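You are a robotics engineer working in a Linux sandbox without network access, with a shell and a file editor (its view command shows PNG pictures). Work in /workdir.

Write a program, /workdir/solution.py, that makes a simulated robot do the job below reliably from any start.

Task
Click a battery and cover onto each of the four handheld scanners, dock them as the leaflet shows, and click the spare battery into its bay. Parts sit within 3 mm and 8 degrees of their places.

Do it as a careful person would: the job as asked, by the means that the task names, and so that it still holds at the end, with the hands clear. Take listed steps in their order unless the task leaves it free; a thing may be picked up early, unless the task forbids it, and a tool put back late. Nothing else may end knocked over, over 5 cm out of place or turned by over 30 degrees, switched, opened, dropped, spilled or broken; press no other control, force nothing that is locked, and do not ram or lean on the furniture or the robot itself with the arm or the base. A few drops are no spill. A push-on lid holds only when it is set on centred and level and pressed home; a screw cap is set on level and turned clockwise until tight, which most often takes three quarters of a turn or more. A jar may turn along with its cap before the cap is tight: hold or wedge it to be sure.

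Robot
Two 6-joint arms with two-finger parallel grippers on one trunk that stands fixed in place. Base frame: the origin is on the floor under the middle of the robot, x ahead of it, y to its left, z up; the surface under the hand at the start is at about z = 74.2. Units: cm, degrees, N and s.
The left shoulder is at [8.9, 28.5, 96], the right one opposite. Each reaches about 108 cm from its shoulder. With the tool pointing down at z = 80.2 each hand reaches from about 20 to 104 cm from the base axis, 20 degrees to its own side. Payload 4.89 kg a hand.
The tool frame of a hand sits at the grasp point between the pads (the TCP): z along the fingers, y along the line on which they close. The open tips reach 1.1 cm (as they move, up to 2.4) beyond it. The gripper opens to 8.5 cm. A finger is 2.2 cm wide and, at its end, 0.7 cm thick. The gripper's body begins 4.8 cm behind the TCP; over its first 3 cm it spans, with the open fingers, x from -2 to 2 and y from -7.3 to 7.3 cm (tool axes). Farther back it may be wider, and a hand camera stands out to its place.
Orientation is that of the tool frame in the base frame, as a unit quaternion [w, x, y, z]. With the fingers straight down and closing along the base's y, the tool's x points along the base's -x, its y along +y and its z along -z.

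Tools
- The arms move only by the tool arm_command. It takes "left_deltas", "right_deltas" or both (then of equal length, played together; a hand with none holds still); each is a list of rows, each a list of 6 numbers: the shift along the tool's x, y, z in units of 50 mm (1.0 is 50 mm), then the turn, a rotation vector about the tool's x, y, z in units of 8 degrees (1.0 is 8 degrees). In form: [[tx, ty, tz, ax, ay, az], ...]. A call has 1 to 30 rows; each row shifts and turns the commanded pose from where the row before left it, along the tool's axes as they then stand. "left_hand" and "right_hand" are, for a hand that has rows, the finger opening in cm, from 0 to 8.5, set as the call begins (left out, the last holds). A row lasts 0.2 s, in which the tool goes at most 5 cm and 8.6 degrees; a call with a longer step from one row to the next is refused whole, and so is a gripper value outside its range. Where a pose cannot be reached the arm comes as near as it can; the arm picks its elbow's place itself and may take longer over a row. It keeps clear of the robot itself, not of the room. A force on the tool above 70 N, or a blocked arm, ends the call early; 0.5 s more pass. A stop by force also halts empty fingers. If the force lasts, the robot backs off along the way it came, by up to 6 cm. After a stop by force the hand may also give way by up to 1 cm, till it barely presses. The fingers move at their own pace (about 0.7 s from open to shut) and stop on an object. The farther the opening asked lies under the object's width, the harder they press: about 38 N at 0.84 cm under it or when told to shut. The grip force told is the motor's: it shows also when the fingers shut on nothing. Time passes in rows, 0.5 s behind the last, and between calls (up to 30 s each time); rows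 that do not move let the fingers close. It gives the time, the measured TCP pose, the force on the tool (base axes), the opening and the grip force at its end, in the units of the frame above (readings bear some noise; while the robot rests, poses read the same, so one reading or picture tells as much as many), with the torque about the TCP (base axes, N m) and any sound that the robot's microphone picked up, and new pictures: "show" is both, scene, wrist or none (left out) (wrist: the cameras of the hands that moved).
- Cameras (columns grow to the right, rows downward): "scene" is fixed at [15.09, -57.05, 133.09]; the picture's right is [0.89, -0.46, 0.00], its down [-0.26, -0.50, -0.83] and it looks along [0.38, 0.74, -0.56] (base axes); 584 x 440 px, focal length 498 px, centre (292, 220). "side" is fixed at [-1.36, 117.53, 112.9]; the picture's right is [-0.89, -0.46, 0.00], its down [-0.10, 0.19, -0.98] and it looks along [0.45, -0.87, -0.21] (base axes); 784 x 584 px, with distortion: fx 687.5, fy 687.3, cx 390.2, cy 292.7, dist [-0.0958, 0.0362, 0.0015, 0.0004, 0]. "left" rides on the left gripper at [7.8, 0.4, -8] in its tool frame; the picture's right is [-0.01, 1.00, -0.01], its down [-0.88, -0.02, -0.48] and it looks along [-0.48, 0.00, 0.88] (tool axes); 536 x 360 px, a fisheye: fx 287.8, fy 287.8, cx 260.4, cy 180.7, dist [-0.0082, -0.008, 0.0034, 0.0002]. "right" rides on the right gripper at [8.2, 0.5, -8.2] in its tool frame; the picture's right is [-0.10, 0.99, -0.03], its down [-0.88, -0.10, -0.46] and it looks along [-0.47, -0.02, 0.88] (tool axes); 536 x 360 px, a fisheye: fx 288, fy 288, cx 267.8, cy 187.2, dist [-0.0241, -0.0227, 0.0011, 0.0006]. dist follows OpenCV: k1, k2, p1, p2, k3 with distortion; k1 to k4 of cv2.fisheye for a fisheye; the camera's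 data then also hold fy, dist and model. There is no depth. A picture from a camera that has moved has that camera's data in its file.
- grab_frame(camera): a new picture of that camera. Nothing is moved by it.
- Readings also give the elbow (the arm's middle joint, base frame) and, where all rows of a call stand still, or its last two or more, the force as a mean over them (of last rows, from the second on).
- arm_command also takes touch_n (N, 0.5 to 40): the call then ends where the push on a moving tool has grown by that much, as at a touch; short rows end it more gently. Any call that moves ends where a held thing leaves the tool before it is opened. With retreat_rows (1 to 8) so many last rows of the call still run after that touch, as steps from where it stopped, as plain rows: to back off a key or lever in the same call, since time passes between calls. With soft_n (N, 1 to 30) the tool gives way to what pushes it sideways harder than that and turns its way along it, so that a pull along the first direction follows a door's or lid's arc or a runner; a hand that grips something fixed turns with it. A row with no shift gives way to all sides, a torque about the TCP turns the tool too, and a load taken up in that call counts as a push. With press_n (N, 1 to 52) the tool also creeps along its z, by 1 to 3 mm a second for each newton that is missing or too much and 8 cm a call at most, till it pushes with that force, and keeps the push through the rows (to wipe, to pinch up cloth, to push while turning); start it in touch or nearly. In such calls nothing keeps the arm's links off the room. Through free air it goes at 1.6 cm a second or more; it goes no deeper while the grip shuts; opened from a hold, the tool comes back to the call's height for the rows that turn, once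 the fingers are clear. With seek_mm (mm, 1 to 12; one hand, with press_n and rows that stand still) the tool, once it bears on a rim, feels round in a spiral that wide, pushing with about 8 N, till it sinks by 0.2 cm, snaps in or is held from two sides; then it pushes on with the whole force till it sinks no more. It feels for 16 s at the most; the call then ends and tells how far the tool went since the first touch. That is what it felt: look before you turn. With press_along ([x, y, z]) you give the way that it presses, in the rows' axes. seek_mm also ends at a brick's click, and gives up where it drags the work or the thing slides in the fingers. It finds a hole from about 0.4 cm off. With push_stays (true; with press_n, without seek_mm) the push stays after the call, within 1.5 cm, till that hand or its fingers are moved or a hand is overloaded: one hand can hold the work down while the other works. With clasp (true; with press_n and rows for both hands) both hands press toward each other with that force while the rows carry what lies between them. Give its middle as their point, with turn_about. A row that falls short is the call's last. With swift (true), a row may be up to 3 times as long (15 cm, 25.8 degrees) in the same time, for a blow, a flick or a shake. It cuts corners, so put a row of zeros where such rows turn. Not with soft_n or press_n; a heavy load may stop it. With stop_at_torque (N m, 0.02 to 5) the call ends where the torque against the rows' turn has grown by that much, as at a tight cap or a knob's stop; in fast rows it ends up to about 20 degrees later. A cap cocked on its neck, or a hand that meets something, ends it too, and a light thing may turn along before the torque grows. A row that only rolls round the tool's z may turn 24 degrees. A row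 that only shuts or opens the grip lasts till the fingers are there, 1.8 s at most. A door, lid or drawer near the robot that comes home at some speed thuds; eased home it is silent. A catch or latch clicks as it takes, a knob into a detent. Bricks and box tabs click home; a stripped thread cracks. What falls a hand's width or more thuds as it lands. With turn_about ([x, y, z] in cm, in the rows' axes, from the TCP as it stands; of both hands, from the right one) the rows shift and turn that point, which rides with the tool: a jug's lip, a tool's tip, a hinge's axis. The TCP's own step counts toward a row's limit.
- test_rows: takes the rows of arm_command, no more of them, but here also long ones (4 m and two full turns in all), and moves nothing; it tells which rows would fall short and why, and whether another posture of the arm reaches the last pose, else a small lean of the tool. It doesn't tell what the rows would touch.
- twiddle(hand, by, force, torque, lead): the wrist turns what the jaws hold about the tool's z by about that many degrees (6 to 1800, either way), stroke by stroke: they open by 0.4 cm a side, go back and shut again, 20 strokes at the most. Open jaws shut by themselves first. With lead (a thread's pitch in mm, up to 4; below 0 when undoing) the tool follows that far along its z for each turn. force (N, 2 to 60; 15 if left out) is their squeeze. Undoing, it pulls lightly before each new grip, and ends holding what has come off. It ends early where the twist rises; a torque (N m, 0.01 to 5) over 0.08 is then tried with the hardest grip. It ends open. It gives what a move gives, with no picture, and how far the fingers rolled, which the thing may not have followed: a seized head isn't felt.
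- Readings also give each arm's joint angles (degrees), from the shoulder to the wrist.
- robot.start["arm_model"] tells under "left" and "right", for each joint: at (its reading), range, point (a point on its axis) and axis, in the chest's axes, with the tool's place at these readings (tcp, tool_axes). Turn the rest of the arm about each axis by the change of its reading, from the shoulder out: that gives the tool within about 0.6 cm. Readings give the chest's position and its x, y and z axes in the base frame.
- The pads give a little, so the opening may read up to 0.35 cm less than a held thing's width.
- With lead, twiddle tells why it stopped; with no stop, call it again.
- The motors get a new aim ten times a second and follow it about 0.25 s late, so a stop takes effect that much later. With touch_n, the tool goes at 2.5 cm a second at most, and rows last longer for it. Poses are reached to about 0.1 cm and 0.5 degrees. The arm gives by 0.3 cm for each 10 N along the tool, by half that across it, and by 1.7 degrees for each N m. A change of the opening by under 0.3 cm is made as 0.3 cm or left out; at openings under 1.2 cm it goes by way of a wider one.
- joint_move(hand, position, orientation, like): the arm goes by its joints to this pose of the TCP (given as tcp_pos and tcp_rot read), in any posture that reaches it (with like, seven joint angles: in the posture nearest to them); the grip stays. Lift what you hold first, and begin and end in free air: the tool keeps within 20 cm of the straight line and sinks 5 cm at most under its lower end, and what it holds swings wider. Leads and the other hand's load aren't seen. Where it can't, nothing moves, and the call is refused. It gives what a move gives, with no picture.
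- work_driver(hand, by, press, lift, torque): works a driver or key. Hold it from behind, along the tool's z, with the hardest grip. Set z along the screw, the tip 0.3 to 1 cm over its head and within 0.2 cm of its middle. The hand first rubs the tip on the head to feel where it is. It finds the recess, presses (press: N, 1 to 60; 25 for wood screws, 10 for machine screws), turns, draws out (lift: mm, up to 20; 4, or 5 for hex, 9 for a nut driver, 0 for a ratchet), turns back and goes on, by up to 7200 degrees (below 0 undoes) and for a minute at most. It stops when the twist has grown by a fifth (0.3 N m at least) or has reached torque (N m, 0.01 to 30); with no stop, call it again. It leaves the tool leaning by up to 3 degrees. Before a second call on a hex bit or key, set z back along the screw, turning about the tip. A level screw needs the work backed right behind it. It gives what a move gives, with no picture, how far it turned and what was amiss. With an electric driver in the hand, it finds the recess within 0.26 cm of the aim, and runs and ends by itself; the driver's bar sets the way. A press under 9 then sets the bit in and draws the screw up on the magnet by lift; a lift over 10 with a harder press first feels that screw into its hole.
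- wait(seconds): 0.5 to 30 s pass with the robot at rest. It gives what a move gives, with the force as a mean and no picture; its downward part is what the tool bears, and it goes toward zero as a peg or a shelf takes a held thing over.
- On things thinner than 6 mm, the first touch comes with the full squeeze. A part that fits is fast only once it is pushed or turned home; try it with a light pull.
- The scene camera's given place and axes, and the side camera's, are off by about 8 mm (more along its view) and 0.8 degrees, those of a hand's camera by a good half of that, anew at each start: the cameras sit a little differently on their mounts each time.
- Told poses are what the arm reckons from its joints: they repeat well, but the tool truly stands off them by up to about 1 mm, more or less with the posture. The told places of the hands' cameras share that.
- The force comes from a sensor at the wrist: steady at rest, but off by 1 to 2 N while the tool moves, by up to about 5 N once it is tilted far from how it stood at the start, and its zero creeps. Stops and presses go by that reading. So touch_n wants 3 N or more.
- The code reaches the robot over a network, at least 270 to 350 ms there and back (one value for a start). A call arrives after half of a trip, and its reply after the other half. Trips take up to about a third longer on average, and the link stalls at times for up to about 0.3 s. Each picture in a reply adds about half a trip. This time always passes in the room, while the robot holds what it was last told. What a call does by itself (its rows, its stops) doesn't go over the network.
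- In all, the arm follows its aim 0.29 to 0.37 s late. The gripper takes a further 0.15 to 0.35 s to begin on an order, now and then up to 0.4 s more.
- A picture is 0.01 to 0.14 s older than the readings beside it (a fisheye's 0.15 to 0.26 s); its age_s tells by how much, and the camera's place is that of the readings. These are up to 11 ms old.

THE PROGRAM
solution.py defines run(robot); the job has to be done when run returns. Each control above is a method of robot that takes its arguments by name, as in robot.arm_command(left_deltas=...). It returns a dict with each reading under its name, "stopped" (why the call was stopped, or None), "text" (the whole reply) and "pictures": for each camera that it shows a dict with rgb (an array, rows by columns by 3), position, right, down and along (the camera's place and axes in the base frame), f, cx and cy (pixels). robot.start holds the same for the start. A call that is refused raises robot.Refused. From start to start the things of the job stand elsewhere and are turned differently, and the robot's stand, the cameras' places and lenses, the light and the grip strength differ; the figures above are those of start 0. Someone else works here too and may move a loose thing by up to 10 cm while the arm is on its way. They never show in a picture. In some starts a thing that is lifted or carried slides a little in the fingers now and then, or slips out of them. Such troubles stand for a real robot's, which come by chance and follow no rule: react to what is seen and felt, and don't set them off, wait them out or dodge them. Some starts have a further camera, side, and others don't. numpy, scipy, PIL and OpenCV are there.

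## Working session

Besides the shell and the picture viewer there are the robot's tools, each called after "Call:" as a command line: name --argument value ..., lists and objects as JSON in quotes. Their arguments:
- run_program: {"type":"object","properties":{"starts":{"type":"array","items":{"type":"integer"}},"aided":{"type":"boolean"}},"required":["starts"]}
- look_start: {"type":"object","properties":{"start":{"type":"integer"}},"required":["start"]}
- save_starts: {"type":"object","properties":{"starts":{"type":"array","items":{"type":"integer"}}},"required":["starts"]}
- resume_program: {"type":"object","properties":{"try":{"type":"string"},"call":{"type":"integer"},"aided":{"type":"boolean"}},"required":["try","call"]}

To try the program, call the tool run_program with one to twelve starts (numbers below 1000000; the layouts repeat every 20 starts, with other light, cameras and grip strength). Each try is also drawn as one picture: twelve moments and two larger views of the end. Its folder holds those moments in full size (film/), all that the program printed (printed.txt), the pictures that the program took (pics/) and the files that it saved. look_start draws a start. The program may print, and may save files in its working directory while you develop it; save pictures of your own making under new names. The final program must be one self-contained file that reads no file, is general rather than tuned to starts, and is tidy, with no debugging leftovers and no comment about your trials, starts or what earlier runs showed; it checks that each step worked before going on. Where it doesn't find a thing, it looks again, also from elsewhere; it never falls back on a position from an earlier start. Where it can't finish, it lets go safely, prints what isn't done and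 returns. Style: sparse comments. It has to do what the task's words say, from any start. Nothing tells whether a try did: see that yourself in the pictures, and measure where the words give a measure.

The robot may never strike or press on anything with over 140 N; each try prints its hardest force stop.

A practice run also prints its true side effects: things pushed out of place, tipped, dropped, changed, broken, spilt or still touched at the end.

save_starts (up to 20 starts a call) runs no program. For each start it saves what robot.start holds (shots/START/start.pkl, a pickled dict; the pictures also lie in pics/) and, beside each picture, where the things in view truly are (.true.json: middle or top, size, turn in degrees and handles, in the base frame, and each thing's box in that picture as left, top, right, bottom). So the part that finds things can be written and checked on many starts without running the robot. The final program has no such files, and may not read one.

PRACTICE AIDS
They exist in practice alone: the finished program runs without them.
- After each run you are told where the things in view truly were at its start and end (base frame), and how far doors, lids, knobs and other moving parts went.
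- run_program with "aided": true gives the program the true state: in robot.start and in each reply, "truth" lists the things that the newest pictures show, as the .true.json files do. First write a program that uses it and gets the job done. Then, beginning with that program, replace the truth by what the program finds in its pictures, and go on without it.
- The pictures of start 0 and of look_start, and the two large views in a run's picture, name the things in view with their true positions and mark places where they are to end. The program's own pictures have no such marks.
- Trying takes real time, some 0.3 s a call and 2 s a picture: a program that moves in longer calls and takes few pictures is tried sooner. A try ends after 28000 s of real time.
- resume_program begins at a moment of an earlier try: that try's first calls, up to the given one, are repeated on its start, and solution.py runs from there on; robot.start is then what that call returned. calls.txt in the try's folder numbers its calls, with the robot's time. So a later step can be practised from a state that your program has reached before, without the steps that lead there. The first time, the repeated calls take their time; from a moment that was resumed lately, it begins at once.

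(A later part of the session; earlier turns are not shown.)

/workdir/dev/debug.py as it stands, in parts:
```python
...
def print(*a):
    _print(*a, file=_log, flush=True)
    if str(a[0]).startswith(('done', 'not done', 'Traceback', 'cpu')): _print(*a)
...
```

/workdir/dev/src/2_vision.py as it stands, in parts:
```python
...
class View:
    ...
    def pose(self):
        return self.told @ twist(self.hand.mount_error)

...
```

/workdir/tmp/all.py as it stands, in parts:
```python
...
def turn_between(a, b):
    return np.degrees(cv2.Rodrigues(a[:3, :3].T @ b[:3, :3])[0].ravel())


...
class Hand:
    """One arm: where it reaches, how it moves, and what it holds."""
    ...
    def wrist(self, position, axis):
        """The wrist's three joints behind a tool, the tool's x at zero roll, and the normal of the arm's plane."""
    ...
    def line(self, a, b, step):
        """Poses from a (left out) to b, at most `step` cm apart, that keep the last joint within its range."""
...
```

```bash
cd /workdir/dev && cat src/1_shapes.py src/2_vision.py
```

```text
# ---------------------------------------------------------------- what the things look like

YELLOW = np.array([0.5, 0.5, -1.0])
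TEAL = np.array([-1.0, 0.5, 0.5])
BRIGHT = np.array([0.3, 0.5, 0.2])
DARK = -BRIGHT
GREEN = np.array([-0.7, 1.0, -0.3])
GREEN_BLUE = np.array([0.0, 0.6, 0.4])
AXES = np.eye(3)


class Shape:
    """A rigid kind of thing: solid blocks, visible edges and a template seen from above.

    Its frame lies in the middle of the underside, with z up and y along its length.
    """

    def __init__(self, name, size, tint, symmetric=True):
        self.name, self.size, self.tint, self.symmetric = name, np.array(size), tint, symmetric
        self.kind, self.part, self.blocks, self.marks, self.patches = self, None, [], [], []

    def carrying(self, part, seat):
        """This shape with a part in its bay (an offset without a turn)."""
        both = Shape(self.name, self.size, self.tint, self.symmetric)
        both.kind, both.part, shift = self, part, seat[:3, 3]
        both.blocks = self.blocks + [(centre + shift, half) for centre, half in part.blocks]
        centre, half = both.blocks[-1]
        both.marks = [m for m in self.marks if (abs(m[:3] - centre) > half).any()]
        both.marks += [[*(m[:3] + shift), *m[3:]] for m in part.marks]
        both.patches = self.patches + [(shift, part.size, 0.0)]
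        return both

    @property
    def core(self):
        """The blocks that can hide the shape's own edges."""
        centre, half = self.blocks[0]
        return [(centre, half - 0.3)] + self.blocks[1:]

    @property
    def coloured(self):
        """Its blocks with their tints, and thin ones for the dark patches on a scanner."""
        tints = [self.tint] * (len(self.blocks) - 1) + [(self.part or self).tint]
        inlays = [((np.r_[centre[:2], self.size[2]], np.r_[size[:2], 0.3] / 2 + 0.15), DARK)
                  for centre, size, _ in self.patches if self.tint is TEAL]
        return [*zip(self.blocks, tints), *inlays]

    @property
    def middle(self):
        return frame(z=self.size[2] / 2)

    def flipped(self, **turn):
        """A turn about the shape's middle."""
        return self.middle @ frame(**turn) @ inv(self.middle)

    def skin(self, step):
        """Points on the blocks' faces, and their normals scaled by the area that each stands for."""
        samples = []
        for (centre, half), k, side in itertools.product(self.blocks, range(3), (-1, 1)):
            counts = np.where(AXES[k], 1, np.ceil(2 * half / step)).astype(int)
            area = 4 * half[k - 1] * half[k - 2] / counts.prod()
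            for index in np.ndindex(*counts):
                place = np.where(AXES[k], side, (2 * np.array(index) + 1) / counts - 1)
                samples.append((centre + half * place, side * area * AXES[k]))
        points, normals = (np.array(column) for column in zip(*samples))
        outer = Solids([(np.eye(4), self.blocks)]).distance(points + 0.05 * unit(normals)) > 0
        return points[outer], normals[outer]

    def block(self, low, high):
        low, high = np.array(low, float), np.array(high, float)
        self.blocks.append(((low + high) / 2, (high - low) / 2))

    def edge(self, a, b, face, out, tint, weight=1.0, detail=9.0, radius=None, line=False):
        """An edge across which `tint` falls toward `out`; with a radius, only on the outline."""
        a, b = np.array(a, float), np.array(b, float)
        count = int(np.clip(norm(b - a) / 0.45, 2, 18))
        for t in (np.arange(count) + 0.5) / count:
            self.marks.append([*(a + (b - a) * t), *unit(b - a), *face, *out, *tint,
                               weight, detail, -1 if radius is None else radius, line])

    def body(self, radius, weight=1.0, in_shade=0.25, foot=0.0):
        half = (self.size - foot * UP) / 2
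        self.block(half * (-1, -1, 0), self.size * (0.5, 0.5, 1))
        for k, s, t in itertools.product(range(3), (-1, 1), (-1, 1)):
            face, out = s * AXES[k - 1], t * AXES[k - 2]
            middle = (half[2] + foot) * UP + (face + out) * (half - radius)
            span = AXES[k] * (half[k] - radius - 0.15)
            shaded = min(face[2], out[2]) < 0 or k == 2
            self.edge(middle - span, middle + span, face, out, self.tint,
                      weight * (in_shade if shaded else 1.0), radius=radius)

    def panel(self, centre, size, tint, face=UP, level=None, **how):
        """A rectangle on a face in which `tint` is higher than around it."""
        centre, sides = np.array(centre, float), AXES[face == 0]
        for k, s in itertools.product(range(2), (-1, 1)):
            middle = centre + s * sides[k] * size[k] / 2
            span = sides[1 - k] * max(size[1 - k] / 2 - 0.2, 0.1)
            self.edge(middle - span, middle + span, face, s * sides[k], tint, **how)
        if level is not None:
            self.patches.append((centre, size, level))

    def brackets(self, centre, tint, inset=0.0, **how):
        """The four corner walls of a battery bay."""
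        for sx, sy in itertools.product((-1, 1), repeat=2):
            corner = np.array(centre) + (sx * (2.1 - inset), sy * (3.1 - inset), 0)
            for k, out in ((0, sy * AXES[1]), (1, sx * AXES[0])):
                back = -(sx, sy)[k] * AXES[k]
                self.edge(corner + 0.25 * back, corner + 1.3 * back, UP, out, tint, **how)

    def template(self, scale, surround):
        margin = 0.9
        xs, ys = (np.arange(-n, n + 1) / scale for n in ((self.size[:2] / 2 + margin) * scale).astype(int))
        image = np.full((len(ys), len(xs)), surround, np.float32)
        for centre, size, level in [((0, 0), self.size, 1.0)] + self.patches:
            inside = [np.clip((size[k] / 2 - abs(v - centre[k])) * scale + 0.5, 0, 1)
                      for k, v in enumerate((xs, ys))]
            image += np.outer(inside[1], inside[0]) * (level - image)
        return image


SCANNER_BAY = frame(0, 0.65, 1.88)
SPARE_BAY = frame(0, -2.9, 1.6)
POCKETS = [frame(x, 3.4, 1.4) for x in (-13.2, -4.4, 4.4, 13.2)]
DOCKED = [pocket @ frame(0, -0.93, 7.35, yaw=180, roll=90) for pocket in POCKETS]


def battery_shape():
    shape = Shape("battery", (3.6, 5.6, 1.3), YELLOW)
    shape.body(0.1, weight=0.6)
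    for y in (-1.8, 0, 1.8):
        shape.panel((0, y, 1.32), (2.8, 0.6), DARK, level=0.0, detail=0.6)
    return shape


def cover_shape():
    shape = Shape("cover", (4.74, 6.74, 1.63), DARK)
    shape.body(0.05)
    for y in (-1.2, -0.6, 0, 0.6, 1.2):
        shape.panel((0, y, 1.69), (3.0, 0.25), 2.5 * DARK, detail=0.25, weight=1.5 if abs(y) > 1 else 0.5)
    return shape


def scanner_shape():
    shape = Shape("scanner", (5.6, 14.7, 1.88), TEAL, symmetric=False)
    shape.body(0.3, foot=0.1)
    shape.panel((0, 5.95, 1.9), (4.2, 1.8), -GREEN_BLUE, level=0.2, detail=0.6)
    shape.patches.append((SCANNER_BAY[:3, 3], (4.2, 6.2), 0.2))
    shape.brackets((0, 0.65, 2.1), -GREEN_BLUE, detail=0.7)
    shape.panel((0, 7.4, 1.1), (3.65, 1.1), -TEAL, face=AXES[1], detail=0.9)
    shape.panel((0, -1.78, 0), (1.9, 0.85), YELLOW, face=-UP, detail=0.85, weight=2.0)
    shape.panel((0, 0.03, 0.1), (4.87, 13.05), -TEAL, face=-UP, detail=0.4)
    return shape


def dock_shape():
    shape = Shape("dock", (35.9, 12.6, 1.6), DARK, symmetric=False)
    shape.body(0.35, in_shade=0.05)
    shape.brackets((0, -2.9, 1.69), 2 * YELLOW, inset=0.13, line=True, weight=3.0)
    for pocket in POCKETS:
        x, y, z = pocket[:3, 3]
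        shape.block((x - 3.6, y - 1.85, z), (x + 3.6, y + 1.85, 4.2))
        shape.panel((x, y, 4.25), (6.84, 3.27), 3 * BRIGHT, line=True, detail=0.45)
        shape.panel((x, 0.6, 1.68), (0.48, 0.48), GREEN, detail=0.4, weight=0.5)
        shape.patches.append(((x, y), (6.4, 2.6), 1.3))
    shape.patches += [((-6, -3.2), (5.6, 2.3), 0.6), ((10, -3.2), (9.3, 2.3), 0.6)]
    return shape


BATTERY, COVER, SCANNER, DOCK = battery_shape(), cover_shape(), scanner_shape(), dock_shape()
LOADED, COVERED = SCANNER.carrying(BATTERY, SCANNER_BAY), SCANNER.carrying(COVER, SCANNER_BAY)
STOCKED = DOCK.carrying(BATTERY, SPARE_BAY)
WANTED = {DOCK: 1, SCANNER: 4, BATTERY: 5, COVER: 4}


def tip_depth(opening):
    """How far the fingertips reach beyond the TCP."""
    return np.sqrt(33.05 - (opening / 2 - 0.55) ** 2) - 3.3


def gripper_blocks(opening):
    tip, inner = tip_depth(opening), opening / 2
    hand = Shape("gripper", (0, 0, 0), None)
    for s in (-1, 1):
        for half, y0, y1, z0, z1 in ((1.15, 0, 1.0, 1.6, 0), (1.15, 0, 1.7, 3.8, 1.6),
                                     (2.0, -0.3, 2.6, 5.2, 3.8), (2.0, -1.2, 4.4, 7.2, 5.2)):
            ys = sorted((s * (inner + y0), s * (inner + y1)))
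            hand.block((-half, ys[0], tip - z0), (half, ys[1], tip - z1))
    hand.block((-3.8, -7.3, -16), (3.8, 7.3, -5.6))
    return hand.blocks


class Solids:
    """Oriented boxes, for clearance and line-of-sight questions."""

    def __init__(self, placed):
        boxes = [(pose[:3, :3], apply(pose, centre), half) for pose, blocks in placed for centre, half in blocks]
        self.axes, self.centres, self.halves = (np.array(column) for column in zip(*boxes))

    def local(self, points):
        return (points[None] - self.centres[:, None]) @ self.axes

    def distance(self, points):
        q = abs(self.local(points)) - self.halves[:, None]
        return (norm(np.maximum(q, 0), axis=2) + np.minimum(q.max(2), 0)).min(0)

    def entries(self, eye, points):
        """For each box, the share of the way from the eye to each point that lies before it."""
        start = self.local(eye[None])
        way = self.local(points) - start + 1e-9
        half = self.halves[:, None] - 0.06
        a, b = (-half - start) / way, (half - start) / way
        enter, leave = np.minimum(a, b).max(2), np.maximum(a, b).min(2)
        return np.where((enter < leave) & (leave > 0), np.minimum(enter, 1), 1)

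    def hide(self, eye, points):
        return self.entries(eye, points).min(0) < 1 - 0.25 / norm(points - eye, axis=1)


# ---------------------------------------------------------------- seeing

FLAT = (0, 1, 5)


def camera_pose(picture):
    u, _, v = np.linalg.svd(np.column_stack([picture[k] for k in ("right", "down", "along")]))
    pose = frame(*picture["position"])
    pose[:3, :3] = u @ v
    return pose


class View:
    """One picture of a hand's fisheye camera."""

    def __init__(self, picture, hand, tool, opening):
        self.hand, self.tool, self.opening = hand, tool, opening
        self.load = [(hand.load.pose, hand.load.shape.blocks)] if hand.load else []
        self.image = cv2.GaussianBlur(np.asarray(picture["rgb"], np.float32), (0, 0), 0.7)
        self.told = camera_pose(picture)
        self.focal = np.array([picture["f"], picture.get("fy", picture["f"])])
        self.centre = np.array([picture["cx"], picture["cy"]])
        self.lens = [*picture["dist"][3::-1], 1.0]

    @property
    def pose(self):
        return self.told @ twist(self.hand.mount_error)

    def pixels(self, q):
        r = np.hypot(q[..., 0], q[..., 1]) + 1e-9
        angle = np.arctan2(r, q[..., 2])
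        return q[..., :2] * (angle * np.polyval(self.lens, angle ** 2) / r)[..., None] * self.focal + self.centre

    def project(self, points):
        return self.pixels(apply(inv(self.pose), points))

    def frames(self, points, border=4):
        q = apply(inv(self.pose), points)
        uv = self.pixels(q)
        limit = np.array(self.image.shape[1::-1]) - border
        return ((uv > border) & (uv < limit)).all(-1) & (unit(q)[..., 2] > 0.62)

    def sample(self, uv):
        uv = uv.astype(np.float32)
        return cv2.remap(self.image, uv[..., 0], uv[..., 1], cv2.INTER_LINEAR, borderMode=cv2.BORDER_REPLICATE)

    def solids(self, placed=()):
        return Solids([(self.tool, gripper_blocks(self.opening)), *placed])

    def colours(self, grid, placed=()):
        """The colours at a grid of points, and where they can be seen."""
        seen = self.frames(grid)
        coarse = grid[::3, ::3]
        hidden = self.solids([*placed, *self.load]).hide(self.pose[:3, 3], coarse.reshape(-1, 3)).reshape(coarse.shape[:2])
        hidden = cv2.dilate(hidden.astype(np.uint8), np.ones((2, 2))).repeat(3, 0).repeat(3, 1)
        return self.sample(self.project(grid)), seen & (hidden[:grid.shape[0], :grid.shape[1]] == 0)


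class Edges:
    """The edges of a shape that a view ought to show, and the picture's response across them."""

    def __init__(self, view, shape, pose, solids, reach):
        marks = np.array(shape.marks)
        points, along, face, out, tint = (marks[:, k:k + 3] for k in range(0, 15, 3))
        weight, detail, radius, line = marks[:, 15:].T
        self.view, self.pose = view, pose
        camera = inv(view.pose) @ pose
        eye = inv(camera)[:3, 3]
        sight = unit(eye - points)
        across = unit(np.cross(along, sight))
        outline = radius >= 0
        if pose[2, 2] < 1 - 1e-9:
            weight = np.where(outline, 0.8, weight)
        across *= np.sign((across * (out + face * outline[:, None])).sum(1))[:, None]
        points = points + across * np.maximum(radius, 0)[:, None]
        facing, beside = (sight * face).sum(1), (sight * out).sum(1)
        scale = view.focal[0] / norm(eye - points, axis=1)
        keep = np.where(outline, facing * beside < 0, facing > 0.25)
        keep &= detail * scale * np.where(outline, 1, abs((across * out).sum(1))) > 2.6
        total = weight[keep].sum()
        world = apply(pose, points)
        keep &= view.frames(world) & ~solids.hide(view.pose[:3, 3], world)
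        self.shown = weight[keep].sum() / max(total, 1e-6)
        self.points, self.weight, self.line = points[keep], weight[keep], line[keep] > 0
        if keep.sum() < 8:
            self.shown = 0.0
            return
        self.scale, self.detail = np.median(scale[keep]), (detail * scale)[keep]

        def shift(step):
            return (view.pixels(apply(camera, self.points + 1e-3 * step)) - self.uv) / 1e-3

        self.uv = view.pixels(apply(camera, self.points))
        tangent = unit(shift(along[keep]))
        self.normal = tangent[:, ::-1] * (1, -1)
        self.normal *= np.sign((self.normal * shift(across[keep])).sum(1))[:, None]
        motions = [*AXES, *(np.cross(axis, self.points) for axis in AXES)]
        self.slopes = np.column_stack([(shift(m) * self.normal).sum(1) for m in motions])
        self.reach = int(reach * self.scale) + 5
        steps = np.arange(-self.reach - 2, self.reach + 3)[None, :, None] * self.normal[:, None] + self.uv[:, None]
        colour = sum(view.sample(steps + k * tangent[:, None]) for k in (-1.5, 0, 1.5)) / 3
        level = (colour * tint[keep][:, None]).sum(2)
        fall = (level[:, 1:-3] - level[:, 3:-1]) / 2
        ridge = (2 * level[:, 2:-2] - level[:, :-4] - level[:, 4:]) / 4
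        self.response = np.where(self.line[:, None], ridge, fall)

    def best_step(self, free, spans):
        """Exhaustive search for the small motion that lays the edges on the picture's."""
        slopes = self.slopes[:, free]
        counts = np.clip(spans * np.percentile(abs(slopes), 85, axis=0) / 1.5, 1, 14).astype(int) + 1
        steps = np.array(list(itertools.product(*(np.linspace(-s, s, 2 * n + 1) for s, n in zip(spans, counts)))))
        merit = np.maximum(self.response, 0)
        merit = cv2.GaussianBlur(merit / (merit + 5), (5, 1), 0.8)
        index = np.clip(np.rint(steps @ slopes.T).astype(int) + self.reach, 0, 2 * self.reach)
        return steps[np.argmax(merit[np.arange(len(merit)), index] @ self.weight)]

    def offsets(self, within):
        """For each mark, the distance (px) to the picture's edge; NaN where there is none."""
        r = self.response
        peak = (r[:, 1:-1] >= r[:, :-2]) & (r[:, 1:-1] > r[:, 2:])
        place = np.arange(1 - self.reach, self.reach)
        merit = np.where(peak & (abs(place) <= within), r[:, 1:-1], 0)
        k = merit.argmax(1)
        a, b, c = (r[np.arange(len(r)), k + i] for i in range(3))
        strong = (merit.max(1) > 2.5) & (b > 0.4 * r[:, self.reach - 4:self.reach + 5].max(1))
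        strong &= within <= np.maximum(self.detail, 4)
        return np.where(strong, place[k] + 0.5 * (a - c) / np.minimum(a - 2 * b + c, -1e-6), np.nan)


def edges_in(views, shape, pose, placed, reach=0.0):
    found = (Edges(view, shape, pose, view.solids(placed), reach) for view in views)
    return [edges for edges in found if edges.shown > 0]


def refine(views, shape, pose, free, spans, placed, windows):
    """Draw a pose onto the edges that lie within ever narrower windows (px).

    Returns the pose, the share of edges that agree with it, and those edges.
    """
    for within in windows:
        found = edges_in(views, shape, pose, placed, max(within - 4, 0) / 6)
        if not found:
            return pose, 0.0, found
        offset = np.concatenate([e.offsets(within) for e in found])
        slopes = np.vstack([e.slopes[:, free] for e in found])
        weight = np.concatenate([e.weight for e in found])
        hit, offset, step = np.isfinite(offset), np.nan_to_num(offset), np.zeros(len(free))
        for _ in range(5):
            w = weight * hit / (1 + ((offset - slopes @ step) / max(0.8, within / 2 - 1.2)) ** 2)
            step = np.linalg.solve(slopes.T * w @ slopes + np.diag(0.3 / spans ** 2), slopes.T @ (w * offset))
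        pose = pose @ twist(step @ np.eye(6)[free])
    tolerance = np.concatenate([np.full(len(e.weight), 0.8 + 0.03 * e.scale) for e in found])
    agree = hit & (abs(offset - slopes @ step) < tolerance)
    return pose, weight[agree].sum() / weight.sum(), found


def fit(views, shape, pose, free=FLAT, slack=(1.0, 8.0), placed=()):
    """Refine a pose, after searching its first three `free` motions within `slack` (cm, degrees).

    Returns the pose, the share of edges that agree with it, and the share that is in sight.
    """
    free = list(free)
    spans = np.array([slack[0] if k < 3 else np.radians(slack[1]) for k in free])
    reach = 1.5 * slack[0] + np.radians(slack[1]) * shape.size.max() / 2
    for share in (1.0, 0.25):
        found = edges_in(views, shape, pose, placed, share * reach)
        if found:
            step = max(found, key=lambda e: e.shown * e.scale).best_step(free[:3], share * spans[:3])
            pose = pose @ twist(step @ np.eye(6)[free[:3]])
    pose, support, found = refine(views, shape, pose, free, spans, placed, (4, 3, 2, 2)[len(free) == 3:])
    return pose, support, max((e.shown for e in found), default=0.0)


def best_fit(views, shape, pose, free, slacks, placed):
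    """The best of the fits within several slacks; a later one has to be clearly better."""
    fits = [fit(views, shape, pose, free, slack, placed) for slack in slacks]
    return fits[np.argmax([support - 0.04 * k for k, (_, support, _) in enumerate(fits)])]


def level_grid(centre, radius, scale, z):
    steps = np.arange(-int(radius * scale), int(radius * scale) + 1) / scale
    x, y = np.meshgrid(centre[0] + steps, centre[1] + steps)
    return np.dstack([x, y, np.full_like(x, z)])


def spot(view, shape, bench, centre, radius):
    """Rough poses at which the picture, seen from above, is like the shape lying on the bench."""
    scale, turn, surround, floor, guesses = {
        DOCK: (1.5, 4, 0.0, 0.35, 2), SCANNER: (2, 10, -0.2, 0.55, 1),
        BATTERY: (3.5, 12, 0.3, 0.5, 1), COVER: (2, 12, 0.0, 0.45, 24)}[shape.kind]
    grid = level_grid(centre, radius, scale, bench + 0.85 * shape.size[2])
    colour, seen = view.colours(grid)
    if seen.sum() < 50:
        return []
    level = (colour @ shape.tint).astype(np.float32)
    level[~seen] = np.median(level[seen])
    grain = 5 * (np.indices(level.shape).sum(0) % 2 * 2 - 1).astype(np.float32)
    template = shape.template(scale, surround)
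    middle, found = len(grid) // 2, []
    for yaw in range(0, 180 if shape.symmetric else 360, turn):
        warp = cv2.getRotationMatrix2D((middle, middle), yaw, 1)
        turned = cv2.warpAffine(level, warp, level.shape, borderMode=cv2.BORDER_REPLICATE)
        match = cv2.matchTemplate(turned + grain, template, cv2.TM_CCOEFF_NORMED)
        for v, u in np.argwhere((match > floor) & (match == cv2.dilate(match, np.ones((5, 5))))):
            x, y = (np.array([u, v]) + np.array(template.shape[::-1]) // 2 - middle) / scale
            found.append((match[v, u], frame(*centre[:2], bench, yaw) @ frame(x, y)))
    kept = []
    for likeness, pose in sorted(found, key=lambda f: -f[0]):
        rivals = [other for _, other in kept if apart(pose, other) < 0.7 * shape.size[:2].min()]
        if len(rivals) < guesses and all(askew(pose, other) > 6 or apart(pose, other) > 1.2 for other in rivals):
            kept.append((likeness, pose))
    return kept


def calibrate(views, scene):
    """Adjust the cameras' mounts, the bench's height and the things' places until all views agree."""
    things, hands = scene.things, list({view.hand.name: view.hand for view in views}.values())
    count = 6 * len(hands) + 1 + 3 * len(things)
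    for slack in ((1.8, 5), (0.6, 2), (0.3, 1), (0.3, 1)):
        rows, misses, weights = [], [], []
        for view, (k, thing) in itertools.product(views, enumerate(things)):
            placed = [(t.pose, t.shape.core if t is thing else t.shape.blocks) for t in things]
            pose, support, shown = fit([view], thing.shape, thing.pose, slack=slack, placed=placed)
            if support < 0.55 or shown < 0.35:
                continue
            edges = Edges(view, thing.shape, pose, view.solids(placed), 0)
            if edges.shown == 0:
                continue
            offset, camera, gap = edges.offsets(2), inv(pose) @ view.pose, inv(pose) @ thing.pose
            turn, first = camera[:3, :3], 6 * hands.index(view.hand)
            carried = np.block([[turn, np.cross(camera[:3, 3], turn.T).T], [np.zeros((3, 3)), turn]])
            row = np.zeros((len(offset), count))
            row[:, first:first + 6] = -edges.slopes @ carried
            row[:, -1] = edges.slopes[:, 2]
            row[:, 6 * len(hands) + 3 * k + np.arange(3)] = edges.slopes[:, FLAT]
            rows.append(row)
            gap = np.r_[gap[:3, 3], np.radians(turn_between(np.eye(4), gap))]
            misses.append(np.nan_to_num(offset) - edges.slopes @ gap)
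            weights.append(edges.weight * np.isfinite(offset))
        if not rows:
            raise Trouble("nothing to calibrate the cameras on")
        rows, misses, weights = np.vstack(rows), np.concatenate(misses), np.concatenate(weights)
        prior = np.r_[np.tile([4, 4, 4, 1e4, 1e4, 1e4], len(hands)), np.ones(count - 6 * len(hands))]
        w = weights
        for _ in range(8):
            step = np.linalg.solve(rows.T * w @ rows + np.diag(prior), rows.T @ (w * misses))
            w = weights / (1 + ((misses - rows @ step) / 0.7) ** 2)
        for k, hand in enumerate(hands):
            hand.mount_error = hand.mount_error + step[6 * k:6 * k + 6]
        for thing, (x, y, yaw) in zip(things, step[6 * len(hands):-1].reshape(-1, 3)):
            thing.pose = thing.pose @ frame(x, y, step[-1], np.degrees(yaw))
        scene.bench += step[-1]
    scene.calibrated = True
```

```bash
cd /workdir/dev && cat src/3_scene.py src/3b_trace.py; cat debug.py inject.py mk.sh; cat ../solution.py
```

```text
# ---------------------------------------------------------------- the bench and what is on it

BENCH_GUESS = 74.2
LEAFLET_WIDTH = 42.0


class Thing:
    def __init__(self, shape, pose):
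        self.shape, self.pose = shape, pose
        self.pocket = None
        self.held = self.lost = self.astray = self.pressed = self.upright = False
        self.tried, self.misses = [], 0


def against_bench(colour, bench_colour):
    """Brightness, blueness and redness of colours, relative to the bench's own."""
    red, green, blue = np.moveaxis(np.log(colour / bench_colour + 0.08), -1, 0)
    return colour @ BRIGHT / (bench_colour @ BRIGHT), blue - (red + green) / 2, red - green


class Ground:
    """A map of the bench top: where it is bare, and what else stands on it."""

    SCALE, RADIUS = 2, 64

    def __init__(self, views, scene):
        self.z = scene.bench
        self.grid = level_grid(scene.centre + (18, 0, 0), self.RADIUS, self.SCALE, self.z)
        placed = scene.placed()
        gap = Solids(placed).distance(self.grid.reshape(-1, 3) + 0.5 * UP).reshape(self.grid.shape[:2])
        between = (gap > 1.5) & (gap < 5)
        bare, known, low = (np.zeros(gap.shape, bool) for _ in range(3))
        for view in views:
            colour, seen = view.colours(self.grid, placed)
            if (seen & between).sum() < 200:
                continue
            reference = np.median(colour[seen & between], 0)
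            bright, blue, red = against_bench(cv2.GaussianBlur(colour, (0, 0), 0.8), reference)
            bare |= seen & (np.hypot(blue, red) < 0.07) & (bright > 0.35)
            known |= seen
            steep = unit(view.pose[:3, 3] - self.grid)[..., 2] > 0.8
            low |= view.colours(self.grid)[1] & steep & (against_bench(colour, reference)[2] > 0.4)
        self.bare = self.opened(bare, 1.0)
        self.front = self.front_edge()
        depth = apply(inv(self.front), self.grid)[..., 1]
        self.leaflet = self.find_leaflet(np.where(self.bare, 1, -1) * known)
        local = apply(inv(self.leaflet), self.grid)
        leaflet = (abs(local[..., 0]) < LEAFLET_WIDTH / 2 + 1) & (local[..., 1] > -1)
        foreign = ~self.bare & (gap > np.where(known, 0.8, 3.0)) & (depth > 1) & ~leaflet
        tall = self.opened(foreign, 7.5)
        low = self.opened(foreign, 3.6) | low & (gap > 0.4) & (depth > 0) & ~leaflet
        self.clutter = [(self.distance_to(tall), 8.5), (self.distance_to(low), 1.3)]
        self.room = self.distance_to(tall | low | leaflet | (depth < 0))
        self.plain = ~(foreign | leaflet) & (depth > 0.5)
        self.fixtures = [
            (self.leaflet @ frame(roll=-30), [(np.array([0, 1, 15.0]), np.array([21.5, 1, 15.3]))]),
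            (self.leaflet, [(np.array([0, 15, z / 2]), np.array([21.5, 15 - 0.6 * z, z / 2])) for z in (7, 14, 21)]),
            (self.front, [(np.array([0, np.percentile(depth[self.bare], 99.8) + 12, 0]), np.array([200, 10, 200]))])]

    def opened(self, mask, width):
        size = int(width * self.SCALE) // 2 * 2 + 1
        disc = cv2.getStructuringElement(cv2.MORPH_ELLIPSE, (size, size))
        return cv2.morphologyEx(mask.astype(np.uint8), cv2.MORPH_OPEN, disc) > 0

    def distance_to(self, mask):
        outside, inside = (cv2.distanceTransform(m.astype(np.uint8), cv2.DIST_L2, 5) for m in (~mask, mask))
        return np.clip(outside - inside, -100, 100) / self.SCALE - 0.5 / self.SCALE

    def at(self, layer, points):
        index = np.rint((np.asarray(points)[..., :2] - self.grid[0, 0, :2]) * self.SCALE).astype(int)
        index = np.clip(index, 0, len(self.grid) - 1)
        return layer[index[..., 1], index[..., 0]]

    def front_edge(self):
        """A frame on the bench's near edge, with y pointing across the bench."""
        points = self.grid[self.opened(self.bare, 2.5)]
        best = []
        for yaw in np.arange(-130, -49.0):
            local = apply(frame(yaw=-yaw), points)
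            edge = np.percentile(local[:, 1], 0.2)
            spread = np.unique(np.rint(local[abs(local[:, 1] - edge) < 0.8, 0]))
            best.append((len(spread), yaw, edge))
        _, yaw, edge = max(best)
        return frame(z=self.z, yaw=yaw) @ frame(y=edge - 0.5)

    def find_leaflet(self, evidence):
        """The leaflet's foot: a wide patch that is not bench, with bench before and beside it."""
        s, middle, best = self.SCALE, len(self.grid) // 2, []
        template = np.ones((11 * s + 1, int((LEAFLET_WIDTH + 6) * s) + 1), np.float32)
        template[3 * s:, 3 * s:-3 * s] = -0.6
        for yaw in heading(self.front) + np.arange(-30, 31, 1.5):
            warp = cv2.getRotationMatrix2D((middle, middle), yaw, 1)
            turned = cv2.warpAffine(evidence.astype(np.float32), warp, evidence.shape)
            _, merit, _, (u, v) = cv2.minMaxLoc(cv2.matchTemplate(turned, template, cv2.TM_CCORR))
            best.append((merit, yaw, (u + template.shape[1] // 2 - middle) / s, (v - 0.5 - middle) / s + 3))
        _, yaw, x, y = max(best)
        return frame(*self.grid[middle, middle], yaw) @ frame(x, y)

    def distance(self, points):
        heights = points[:, 2] - self.z
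        return np.min([np.maximum(self.at(layer, points), heights - top) for layer, top in self.clutter], 0)


class Scene:
    def __init__(self):
        self.things, self.ground = [], None
        self.bench, self.calibrated = BENCH_GUESS, False

    @property
    def dock(self):
        return self.all(DOCK)[0]

    @property
    def centre(self):
        return np.median([t.pose[:3, 3] for t in self.all(SCANNER)], 0)

    def all(self, kind):
        return [t for t in self.things if t.shape.kind is kind]

    def lacks(self, kind):
        return len(self.all(kind)) < WANTED[kind]

    def placed(self, *without):
        return [(t.pose, t.shape.blocks) for t in self.things if not t.lost and t not in without]

    def riders(self, thing):
        return [t for t in self.things if t.pocket is not None and thing is self.dock]

    def blockers(self, thing=None, shape=None, pose=None):
        """All that may stand between a camera and a thing of this shape and pose, what it carries included."""
        riders = self.riders(thing)
        own = [(pose, shape.core)] + [(pose @ DOCKED[t.pocket], t.shape.blocks) for t in riders] if shape else []
        return self.placed(thing, *riders) + own + (self.ground.fixtures[:2] if self.ground else [])

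    def has_room(self, shape, pose, thing=None, overlap=0.0):
        """Whether a shape fits among the known things; a cover is hollow, and may lie over a battery."""
        inner = apply(pose, [(x, y, 0.5) for x in (-0.3, 0, 0.3) for y in (-0.3, 0, 0.3)] * shape.size)
        if self.ground and self.ground.at(self.ground.room, pose[:3, 3]) < -3.5:
            return False
        others = [(place, [(centre, half)]) for place, blocks in self.placed(thing, *self.riders(thing))
                  for centre, half in blocks if shape is not COVER or (half != BATTERY.size / 2).any()]
        return not others or np.mean(Solids(others).distance(inner) <= 0) <= overlap

    def darkness(self, view, pose):
        """How fully this is a dark thing with bench round it (0 to 1), and no print, tape or shadow."""
        free = self.ground.grid[::4, ::4][self.ground.bare[::4, ::4]]
        free = free[view.frames(free)]
        free = free[~view.solids(self.blockers()).hide(view.pose[:3, 3], free)]
        if len(free) < 20:
            return 0.0
        reference = np.median(view.sample(view.project(free)[None])[0], 0)
        angles = np.linspace(0, 2 * np.pi, 48, endpoint=False)
        ring = np.column_stack([np.cos(angles), np.sin(angles), 0 * angles])
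        ring /= abs(ring).max(1, keepdims=True)
        points = np.stack([ring * (2.1, 3.1, 0) + 1.7 * UP, ring * (3.9, 4.9, 0) + 0.8 * UP])
        bright, blue, red = against_bench(view.sample(view.project(apply(pose, points))), reference)
        benchlike = (np.hypot(blue[1], red[1]) < 0.11) & (bright[1] > 0.4)
        if benchlike.mean() < 0.25:
            return 0.0
        around = np.median(bright[1][benchlike])
        return np.mean(bright[0] < min(0.7 * around, (around + np.median(bright[0])) / 2)) ** 3

    def search(self, views, shape, centre=None, radius=48, thing=None):
        """Poses, best first, at which the views show a shape where no other thing is known to be."""
        found, slacks = [], ((0.7, 8), (1.7, 8)) if shape is COVER else ((1, 8),)
        for view in views:
            middle = view.pose[:2, 3] if centre is None else centre
            for likeness, rough in spot(view, shape, self.bench, middle, radius):
                if not self.has_room(shape, rough, thing):
                    continue
                for yaw in (0,) if shape.symmetric else (0, 180):
                    turned = rough @ frame(yaw=yaw)
                    placed = self.blockers(thing, shape, turned)
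                    pose, support, shown = best_fit([view], shape, turned, FLAT, slacks, placed)
                    if support < 0.5 or shown < 0.55:
                        continue
                    if self.calibrated and len(views) > 1:
                        pose, support, _ = fit(views, shape, pose, slack=(0.3, 2), placed=placed)
                    if shape is COVER:
                        support *= self.darkness(view, pose)
                    if support > 0.4:
                        found.append((support * (likeness * shown) ** 0.5, pose))
        return sorted(found, key=lambda f: -f[0])

    def discover(self, views, shape):
        for merit, pose in self.search(views, shape):
            if self.lacks(shape) and self.has_room(shape, pose):
                self.things.append(Thing(shape, pose))

    def put(self, thing, pose):
        thing.pose, thing.lost = pose, False
        for scanner in self.riders(thing):
            scanner.pose = pose @ DOCKED[scanner.pocket]

    def confirm(self, thing, views):
        """Refit a thing near its known place; False if the views do not show it there."""
        placed = self.blockers(thing, thing.shape, thing.pose)
        pose, support, shown = best_fit(views, thing.shape, thing.pose, FLAT, ((0.7, 5), (0.25, 2)), placed)
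        if support > 0.6 and shown > 0.1:
            self.put(thing, pose)
            return True
        return False

    def review(self, views):
        """Refit the things on the bench that are well in sight."""
        for thing in self.things:
            seeing = [view for view in views if view.frames(thing.pose[:3, 3], 60) and apart(view.pose, thing.pose) < 38]
            if seeing and thing.pocket is None and not (thing.lost or thing.held or thing.astray):
                if not self.confirm(thing, seeing) and thing is not self.dock:
                    self.find(thing, seeing[:1], 6)

    def find(self, thing, views, radius=None):
        """Search for a thing round its last place, or everywhere."""
        where = (thing.pose[:2, 3], radius + thing.shape.size.max() / 2) if radius else ()
        for merit, pose in self.search(views, thing.shape, *where, thing=thing)[:1]:
            if merit > 0.45:
                self.put(thing, pose)
                return True
        return False


# ---------------------------------------------------------------- finding what has fallen

class Traces:
    """Where a view shows the colours of a lost thing that nothing known accounts for, mapped on the bench."""

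    def __init__(self, view, scene, thing, centre, radius, scale):
        self.eye, self.scale = view.pose[:3, 3], scale
        self.grid = grid = level_grid(centre, radius, scale, scene.bench)
        colour, seen = view.colours(grid)
        known = [(t.pose, [block], tint) for t in scene.things if not t.lost for block, tint in t.shape.coloured]
        entries = Solids([entry[:2] for entry in known] + scene.ground.fixtures[:2]).entries(self.eye, grid.reshape(-1, 3))
        share, block = entries.min(0).reshape(seen.shape), entries.argmin(0).reshape(seen.shape)
        self.heights = self.eye[2] + share * (scene.bench - self.eye[2])
        plain = scene.ground.at(scene.ground.plain, grid)
        surface = np.where(share < 1, (block + 2) * (block < len(known)), plain)
        bench = seen & (surface == 1)
        like, unlike = self.sort(colour, np.median(colour[bench], 0) if bench.any() else 255 * np.ones(3), thing.shape)
        usual = np.zeros_like(like)
        for k in np.unique(surface[seen]):
            if k < 2 or known[k - 2][2] is DARK or known[k - 2][2] is thing.shape.tint:
                usual[surface == k] = np.median(like[seen & (surface == k)])
        fresh = np.maximum(like - cv2.dilate(usual, np.ones((3, 3))), 0) * np.where(surface, 1, 0.1)
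        self.evidence = (fresh * (self.heights < scene.bench + 6) - 1.5 * unlike) * seen

    def sort(self, colour, bench_colour, shape):
        """How surely each colour is the shape's, and how surely it is not."""
        def purity(c, tint):
            return c @ tint / (c.mean(-1) + 12)

        def closed(layer, width):
            return cv2.morphologyEx(layer.astype(np.float32), cv2.MORPH_CLOSE, np.ones((int(width * self.scale) | 1,) * 2))

        yellow, teal = (ramp(purity(colour, tint) - max(purity(bench_colour, tint), 0), 0.12, 0.3) for tint in (YELLOW, TEAL))
        light = np.maximum(closed(colour @ BRIGHT, 9), 0.7 * bench_colour @ BRIGHT)
        shade = colour @ BRIGHT / light + np.maximum(yellow, teal)
        if shape.kind is BATTERY:
            return closed(yellow, 1), 1 - closed(yellow, 1)
        dark, pale = ramp(shade, 0.8, 0.4), ramp(shade, 0.6, 0.8)
        if shape.kind is COVER:
            return 1 - closed(1 - dark, 1), pale
        return np.maximum(teal, 0.4 * dark), 1 - closed(np.maximum(teal, 1 - pale), 1.5)

    def at(self, points):
        """The evidence for points in space; none where they would be hidden."""
        way = points - self.eye
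        hits = self.eye[:2] + way[..., :2] * ((self.grid[0, 0, 2] - self.eye[2]) / way[..., 2:])
        x, y = np.moveaxis(np.rint((hits - self.grid[0, 0, :2]) * self.scale).astype(int), -1, 0).clip(0, len(self.grid) - 1)
        return self.evidence[y, x] * (points[..., 2] > self.heights[y, x] - 0.7)

    def peaks(self, shape):
        """The strengths and places of the blots of evidence."""
        blots = cv2.GaussianBlur(np.maximum(self.evidence, 0), (0, 0), 0.4 * shape.size[0] * self.scale)
        tops = (blots > 0.15) & (blots == cv2.dilate(blots, np.ones((7, 7))))
        return [(strength, point + 1.5 * unit(self.eye - point)) for strength, point in zip(blots[tops], self.grid[tops])]


def tumble(views, scene, thing, point):
    """Rough poses, any way up, in which a thing would rest near a point and account for the traces."""
    shape, count, random = thing.shape, 240, np.random.default_rng()
    traces = [Traces(view, scene, thing, point, 8 + shape.size[1] * 0.7, 3) for view in views]
    points, normals = shape.skin(shape.size[1] / 20 + 0.6)
    points, solid = apply(inv(shape.middle), points), (normals[:, 2] >= 0) | (shape is not COVER)
    others = Solids([(t.pose, t.shape.blocks) for t in scene.things if t is scene.dock
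                     or not t.lost and norm(t.pose[:3, 3] - point) < 12 + shape.size[1] / 2])

    def merit(turns, places):
        axes = turns.as_matrix().transpose(0, 2, 1)
        world, facing = points @ axes + places[:, None], normals @ axes
        shown = sum((np.maximum((facing * unit(t.eye - world)).sum(2), 0) * t.at(world)).sum(1) for t in traces)
        gap = np.minimum(others.distance(world.reshape(-1, 3)).reshape(count, -1), world[..., 2] - scene.bench)[:, solid].min(1)
        return (shown / len(traces) / shape.size[:2].prod() - 0.3 * np.maximum(abs(gap - 0.1) - 0.2, 0)
                - 0.01 * (places[:, 2] - scene.bench))

    angles = random.uniform(-180, 180, (count, 3))
    angles[count // 3:, 1:] = np.rint(angles[count // 3:, 1:] / 90) * (90, 0)
    turns = Rotation.from_euler("ZYX", angles, degrees=True)
    places = np.r_[point[:2], scene.bench + 2] + random.normal(0, (2, 2, 1), (count, 3))
    merits = merit(turns, places)
    for spread in np.geomspace(1, 0.08, 70):
        stride = spread * random.normal(size=(count, 6)) * (random.random((count, 6)) < 0.5)
        new_turns = Rotation.from_rotvec(stride[:, 3:] * 0.5) * turns
        new_places = places + stride[:, :3] * (1.6, 1.6, 1)
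        new_merits = merit(new_turns, new_places)
        better = new_merits > merits
        turns = Rotation.from_quat(np.where(better[:, None], new_turns.as_quat(), turns.as_quat()))
        places[better], merits[better] = new_places[better], new_merits[better]
    kept = {True: [], False: []}
    for k in np.argsort(-merits)[:count // 2]:
        pose = twist(np.r_[places[k], turns[k].as_rotvec()])
        alike = kept[abs(pose[2, 2]) > 0.6]
        if all(apart(pose, other) > 1 or abs(np.diag(pose.T[:3, :3] @ other[:3, :3])).min() < 0.95 for other in alike):
            alike.append(pose)
    return [pose @ inv(shape.middle) for pose in kept[True][:5] + kept[False][:3]]


def leads(views, scene, thing, radius):
    """Places, the likeliest first, at which the views show something like a lost thing."""
    found = []
    for view in views:
        centre = thing.pose[:3, 3] if radius else view.pose[:3, 3]
        found += Traces(view, scene, thing, centre, radius or 40, 2).peaks(thing.shape)
        found += [(merit, pose[:3, 3]) for merit, pose in scene.search([view], thing.shape, centre, radius or 40, thing)[:1]]
    return [point for _, point in sorted(found, key=lambda f: 0.012 * norm((f[1] - thing.pose[:3, 3])[:2]) - f[0])]


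def trace(views, scene, thing, point):
    """Find how a thing lies near a point, whichever way up; False if it is not there."""
    shape, spans, every = thing.shape, np.array([1, 1, 1, 0.3, 0.3, 0.3]), list(range(6))

    def settled(pose, windows):
        for stage in (windows[:-3], windows[-3:]):
            pose, support, found = refine(views, shape, pose, every, spans, scene.blockers(thing, shape, pose), stage)
        weight = sum(e.weight.sum() for e in found) * scene.has_room(shape, pose, thing, overlap=0.5)
        return (support - 0.42) * weight, support, pose

    roughs = tumble(views, scene, thing, point)
    roughs += [pose for _, pose in scene.search(views[:1], shape, point, 4 + shape.size[1], thing)[:1]]
    flips = [shape.flipped(pitch=pitch, yaw=yaw) for pitch in (0, 180) for yaw in (0, 180)[:2 - shape.symmetric]]
    fits = [settled(rough @ flip, (14, 11, 8, 6, 4, 3, 2)) for rough in roughs for flip in flips]
    best = max(fits, key=lambda f: f[0])[2]
    fits += [settled(best @ flip, (6, 4, 3, 2, 2)) for flip in flips]
    merit, support, pose = max(fits, key=lambda f: f[0])
    by_clutter = scene.ground.at(scene.ground.room, pose[:3, 3]) < 1.5
    if support < (0.7 if by_clutter else 0.55) or merit < 15:
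        return False
    thing.astray = pose[2, 2] < np.cos(np.radians(4)) or pose[2, 3] > scene.bench + 0.4
    scene.put(thing, pose if thing.astray else frame(*pose[:2, 3], scene.bench, heading(pose)))
    for k, seat in enumerate(scene.dock.pose @ seat for seat in DOCKED):
        if shape is COVERED and apart(pose, seat) < 1.2 and norm(turn_between(pose, seat)) < 10:
            thing.pocket, thing.astray, thing.upright = k, False, False
    return True


# ---- development instrumentation (not part of the final program)
import pickle, time, traceback
_log = open('log.txt', 'w'); _print = print
def print(*a):
    _print(*a, file=_log, flush=True)
    if str(a[0]).startswith(('done', 'not done', 'Traceback', 'cpu')): _print(*a)
np.set_printoptions(precision=2, suppress=True, linewidth=200)
_S = dict(n=0, truth=None, job=None, clock=0)
_N = {'charging dock': DOCK, 'handheld scanner': SCANNER, 'scanner battery': BATTERY, 'battery cover': COVER}
_SH = dict(BATTERY=BATTERY, COVER=COVER, SCANNER=SCANNER, DOCK=DOCK, LOADED=LOADED, COVERED=COVERED, STOCKED=STOCKED)
def _name(sh): return next((k for k, v in globals().items() if v is sh and k.isupper()), sh.name)
def _p(t): return f"{_name(t.shape)}({t.pose[0,3]:.1f},{t.pose[1,3]:.1f},{heading(t.pose):.0f})"
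def _a(x):
    if isinstance(x, Thing): return _p(x)
    if isinstance(x, Hand): return x.name
    if isinstance(x, Shape): return _name(x)
    if isinstance(x, Grip): return f"grip(w{x.width},p{x.play},lean{10*lean_cost(x.tool)**.5:.0f},c{x.cost:.1f})"
    if isinstance(x, list): return '[' + ' '.join(map(_a, x)) + ']'
    return str(x) if isinstance(x, (int, float)) else '.'
def _err(t):
    c = apply(t.pose, (0, 0, {DOCK: 2.1, BATTERY: .65, COVER: .83, SCANNER: 1.1}[t.shape.kind]))
    T = [u for u in _S['truth'] or [] if _N.get(u['name']) is t.shape.kind]
    if not T: return ''
    u = min(T, key=lambda u: norm(c - u['centre'])); m = 180 if t.shape.symmetric else 360
    return f"err {c - u['centre']} yaw {(heading(t.pose) - u['yaw'] + m / 2) % m - m / 2:.1f} tilt {u.get('tilt')}"
class _Robot:
    def __init__(s, r): s.r = r; s.start = r.start; s.calls = 0
    def __getattr__(s, k):
        f = getattr(s.r, k)
        def g(**kw):
            o = f(**kw); s.calls += 1
            if o.get('truth'): _S['truth'] = o['truth']
            if 'clock' in o: _S['clock'] = o['clock']
            if k == 'grab_frame': _S['pic'] = o['pictures'][kw['camera']]
            elif kw.get('touch_n') and (o['stopped'] or o.get('heard')) or o['stopped'] or o.get('heard', 'snap') != 'snap':
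                h = 'left' if 'left_deltas' in kw else 'right'
                print(f"      #{s.calls} touch_n={kw.get('touch_n')} z={o[h+'_tcp_pos'][2]} F={o[h+'_wrist_force']} op={o[h+'_opening']} heard={o.get('heard')}", '' if 'as much as was asked' in str(o['stopped']) else o['stopped'])
            return o
        return g
def _wrap(cls, name, after=None):
    f = getattr(cls, name)
    def g(self, *a, **k):
        if not after: print(f"[{_S['clock']:.0f}s #{_S['r'].calls}] {name}", *map(_a, a))
        r = f(self, *a, **k)
        if after: after(self, r, *a)
        return r
    setattr(cls, name, g)
for _n in 'survey hunt pick set_down relocate insert pass_on dock press_home overview inspect retrieve circle straighten drag'.split():
    if hasattr(Job, _n): _wrap(Job, _n)
def _look(h, v):
    _S['n'] += 1; j = _S['job']; v.number = _S['n']
    d = dict(_S['pic']); d.update(tcp=h.pose, opening=h.opening, hand=h.name, truth=_S['truth'], mount=h.mount_error, call=_S['r'].calls,
        things=[(_name(t.shape), t.pose, t.held, t.lost, t.pocket) for t in j.scene.things], grip=h.grip and h.grip.tool, astray=[t.astray for t in j.scene.things],
        cams={g.name: g.camera for g in j.hands}, mounts={g.name: g.mount_error for g in j.hands})
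    pickle.dump(d, open(f"v{_S['n']:03d}.pkl", 'wb'))
    if j.scene.ground and j.scene.ground is not _S.get('g'):
        _S['g'] = j.scene.ground; pickle.dump(j.scene.ground.__dict__, open('ground.pkl', 'wb'))
_wrap(Hand, 'look', _look)
_wrap(Hand, 'nudge', lambda h, r, *a: print(f"      #{_S['r'].calls} nudge", h.pose[:3, 3], h.force, h.clicked))
_fit = fit
def fit(*a, **k):
    r = _fit(*a, **k); _S['fit0'] = _S.get('fit'); _S['fit'] = r[1:]; return r
_bf = best_fit
def best_fit(*a):
    r = _bf(*a); _S['fit'] = r[1:]; return r
def _conf(s, r, t, v): _S.get('quiet') or print(f"    v{_S['n']} confirm {_p(t)} {r} sup {_S['fit'][0]:.2f} shown {_S['fit'][1]:.2f}", _err(t))
_wrap(Scene, 'confirm', _conf)
_wrap(Scene, 'find', lambda s, r, t, *a: print(f"    v{_S['n']} FIND {_p(t)} {r}", _err(t)))
_wrap(Scene, 'search', lambda s, r, v, sh, *a: a and print(f"    v{_S['n']} search {_name(sh)}", [(round(float(m), 2), *p[:2, 3].round(1).tolist(), round(heading(p))) for m, p in r[:3]]))
_trace = trace
def trace(views, scene, t, point):
    r = _trace(views, scene, t, point)
    print(f"    TRACE v{views[0].number}-{_S['n']} at {point[0]:.1f},{point[1]:.1f} {r} {_p(t)} z {t.pose[2,3]-scene.bench:.1f} tilt {np.degrees(np.arccos(np.clip(t.pose[2,2],-1,1))):.0f}", _err(t)); return r
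_review = Scene.review
def _rv(s, v):
    _S['quiet'] = True; _review(s, v); _S['quiet'] = False
Scene.review = _rv
_cg = Job.check_grip
def _check(self, h, v, *a):
    g = h.grip
    try: return _cg(self, h, v, *a)
    finally:
        if h.load:
            d = g.tool @ inv(h.grip.tool)
            print(f"    v{_S['n']} grip {_name(h.load.shape)} shift {d[:3,3]} turn {turn_between(np.eye(4), d)} sup {_S['fit0'][0]:.2f}/{_S['fit'][0]:.2f} shown {_S['fit'][1]:.2f}", _err(h.load) if h.load.shape.kind is not SCANNER else '')
Job.check_grip = _check
SETBACKS = (Trouble,)
_init = Job.__init__
def _ji(self, r): _S['job'] = self; _init(self, r)
Job.__init__ = _ji
_run = run
def run(robot):
    _S['r'] = r = _Robot(robot); r.Refused = robot.Refused; t = time.process_time()
    try: _run(r)
    except Exception: print(traceback.format_exc())
    print('tilts', [(t['centre'], t['tilt']) for t in _S['truth'] or [] if t['name'] == 'handheld scanner'])
    print('cpu', round(time.process_time() - t), 'calls', r.calls, 'pics', _S['n'], 'clock', _S['clock'])

# ---- injected drops (development only)
import random
_send = Hand.send
def _drop_send(h, rows, **how):
    rnd = _S.setdefault('rnd', random.Random(int(1e4 * abs(h.camera[0, 3] * 1e3 % 1))))
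    t = h.load
    if t and 'touch_n' not in how and len(rows) > 7 and _S.get('drops', 0) < DROPS and getattr(t, 'drops', 0) < 1 and rnd.random() < RATE[t.shape.kind.name]:
        k = rnd.randrange(2, len(rows)); _S['drops'] = _S.get('drops', 0) + 1; t.drops = 1
        _send(h, rows[:k], **how)
        if t.shape.kind is not SCANNER:
            j = _S['job']
            for _ in range(8):
                p = lifted(h.pose, rnd.uniform(1, 4)) @ frame(pitch=rnd.uniform(-45, 70), roll=rnd.uniform(-40, 40))
                if j.strain(h, h.line(h.pose, p, 2), h.outline(), j.airspace(h), 0.5) < NEVER:
                    h.move(p); break
        print(f"    DROP {_p(t)} z {t.pose[2,3]:.1f}")
        h.forget_load(); _send(h, STILL, **{h.name + '_hand': 8.5}); t.lost = t.astray = True
        raise Trouble('dropped on purpose')
    return _send(h, rows, **how)
Hand.send = _drop_send
DROPS = 9; RATE = dict(battery=0.6, cover=0.7, scanner=0.35)
cd /workdir/dev; export LC_ALL=C; if [ "$1" = final ]; then cat src/*.py > ../solution.py; else cat src/*.py debug.py $1 > ../solution.py; fi; python3 -c "import runpy; runpy.run_path('/workdir/solution.py')" && wc -l ../solution.py
def run(robot):
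    def p(o): print(o['clock'],o['right_tcp_pos'],o['right_joint angles'],o['right_wrist_force'],o['right_torque'],o['right_opening'],o['stopped'],[l for l in o['text'].split('\n') if not l.startswith(('left','right_','chest','clock'))])
    p(robot.wait(seconds=1))
    o=robot.arm_command(right_deltas=[[0.0]*6]*3); p(o)
    if not o['stopped']: p(robot.arm_command(right_deltas=[[0.0]*6]*3,right_hand=8.5))
```

```bash
cd /workdir/dev && cat > tmp/exp1.py <<'EOF'

def run(robot):
    for name in ('right',):
        h = Hand(robot, name)
        n = h.wrist(h.pose[:3, 3], h.pose[:3, 2])[2]
        first = True
        for sgn in (-1, 1):
          for tilt in ((35, 42, 48, 54, 60, 66) if sgn < 0 else (50, 60, 70)):
            out = []
            axis = np.sin(np.radians(tilt)) * sgn * h.side * n - np.cos(np.radians(tilt)) * UP
            pos = h.pose[:3, 3] + 24.2 * (axis + UP)
            rest = h.wrist(pos, axis)[1]
            for roll in range(-160, 161, 20):
                x = rest * np.cos(np.radians(roll)) + np.cross(axis, rest) * np.sin(np.radians(roll))
                p = np.eye(4); p[:3] = np.stack([x, np.cross(axis, x), axis, pos], -1)
                ps = [h.pose] + h.line(h.pose, p, 4)[::-1][::2][::-1]
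                rows = [[*map(float, np.r_[(inv(a) @ b)[:3, 3] / 5, turn_between(a, b) / 8])] for a, b in zip(ps, ps[1:])]
                o = robot.test_rows(**{name + '_deltas': rows})
                t = o['text']
                ok = 'in reach' in t and 'short' not in t
                if first or (not ok and first is not None): print(t[:400]); first = False if ok else None
                out.append('.' if ok else 'X')
            print(name, sgn, tilt, ''.join(out))
EOF
cat src/[0-4]*.py tmp/exp1.py > ../solution.py; ls ../runs | tail -3; ls ../runs/027_start258 | head; head -c 600 ../runs/027_start258/calls.txt
```

```text
027_start258
028_start258
029_start258
calls.txt
film
film.png
ground.pkl
log.txt
pics
printed.txt
solution.py
v001.pkl
v002.pkl
1 3.1 s arm_command
2 6.9 s arm_command
3 7.2 s grab_frame
4 9.8 s arm_command
5 10.2 s grab_frame
6 15.6 s arm_command
7 20.6 s arm_command
8 21.0 s grab_frame
9 23.5 s arm_command
10 23.9 s grab_frame
11 29.8 s arm_command
12 30.1 s grab_frame
13 34.8 s arm_command
14 35.1 s grab_frame
15 42.1 s arm_command
16 42.5 s grab_frame
17 47.0 s arm_command
18 47.4 s grab_frame
19 52.0 s arm_command
20 55.7 s arm_command
21 56.0 s grab_frame
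22 60.7 s arm_command
23 61.0 s grab_frame
24 68.0 s arm_command
25 68.4 s grab_frame
26 73.0 s arm_command
27 73.4 s grab_frame
28 106.8 s arm_command
29 107.1bash: tmp/exp1.py: No such file or directory
cat: tmp/exp1.py: No such file or directory
```

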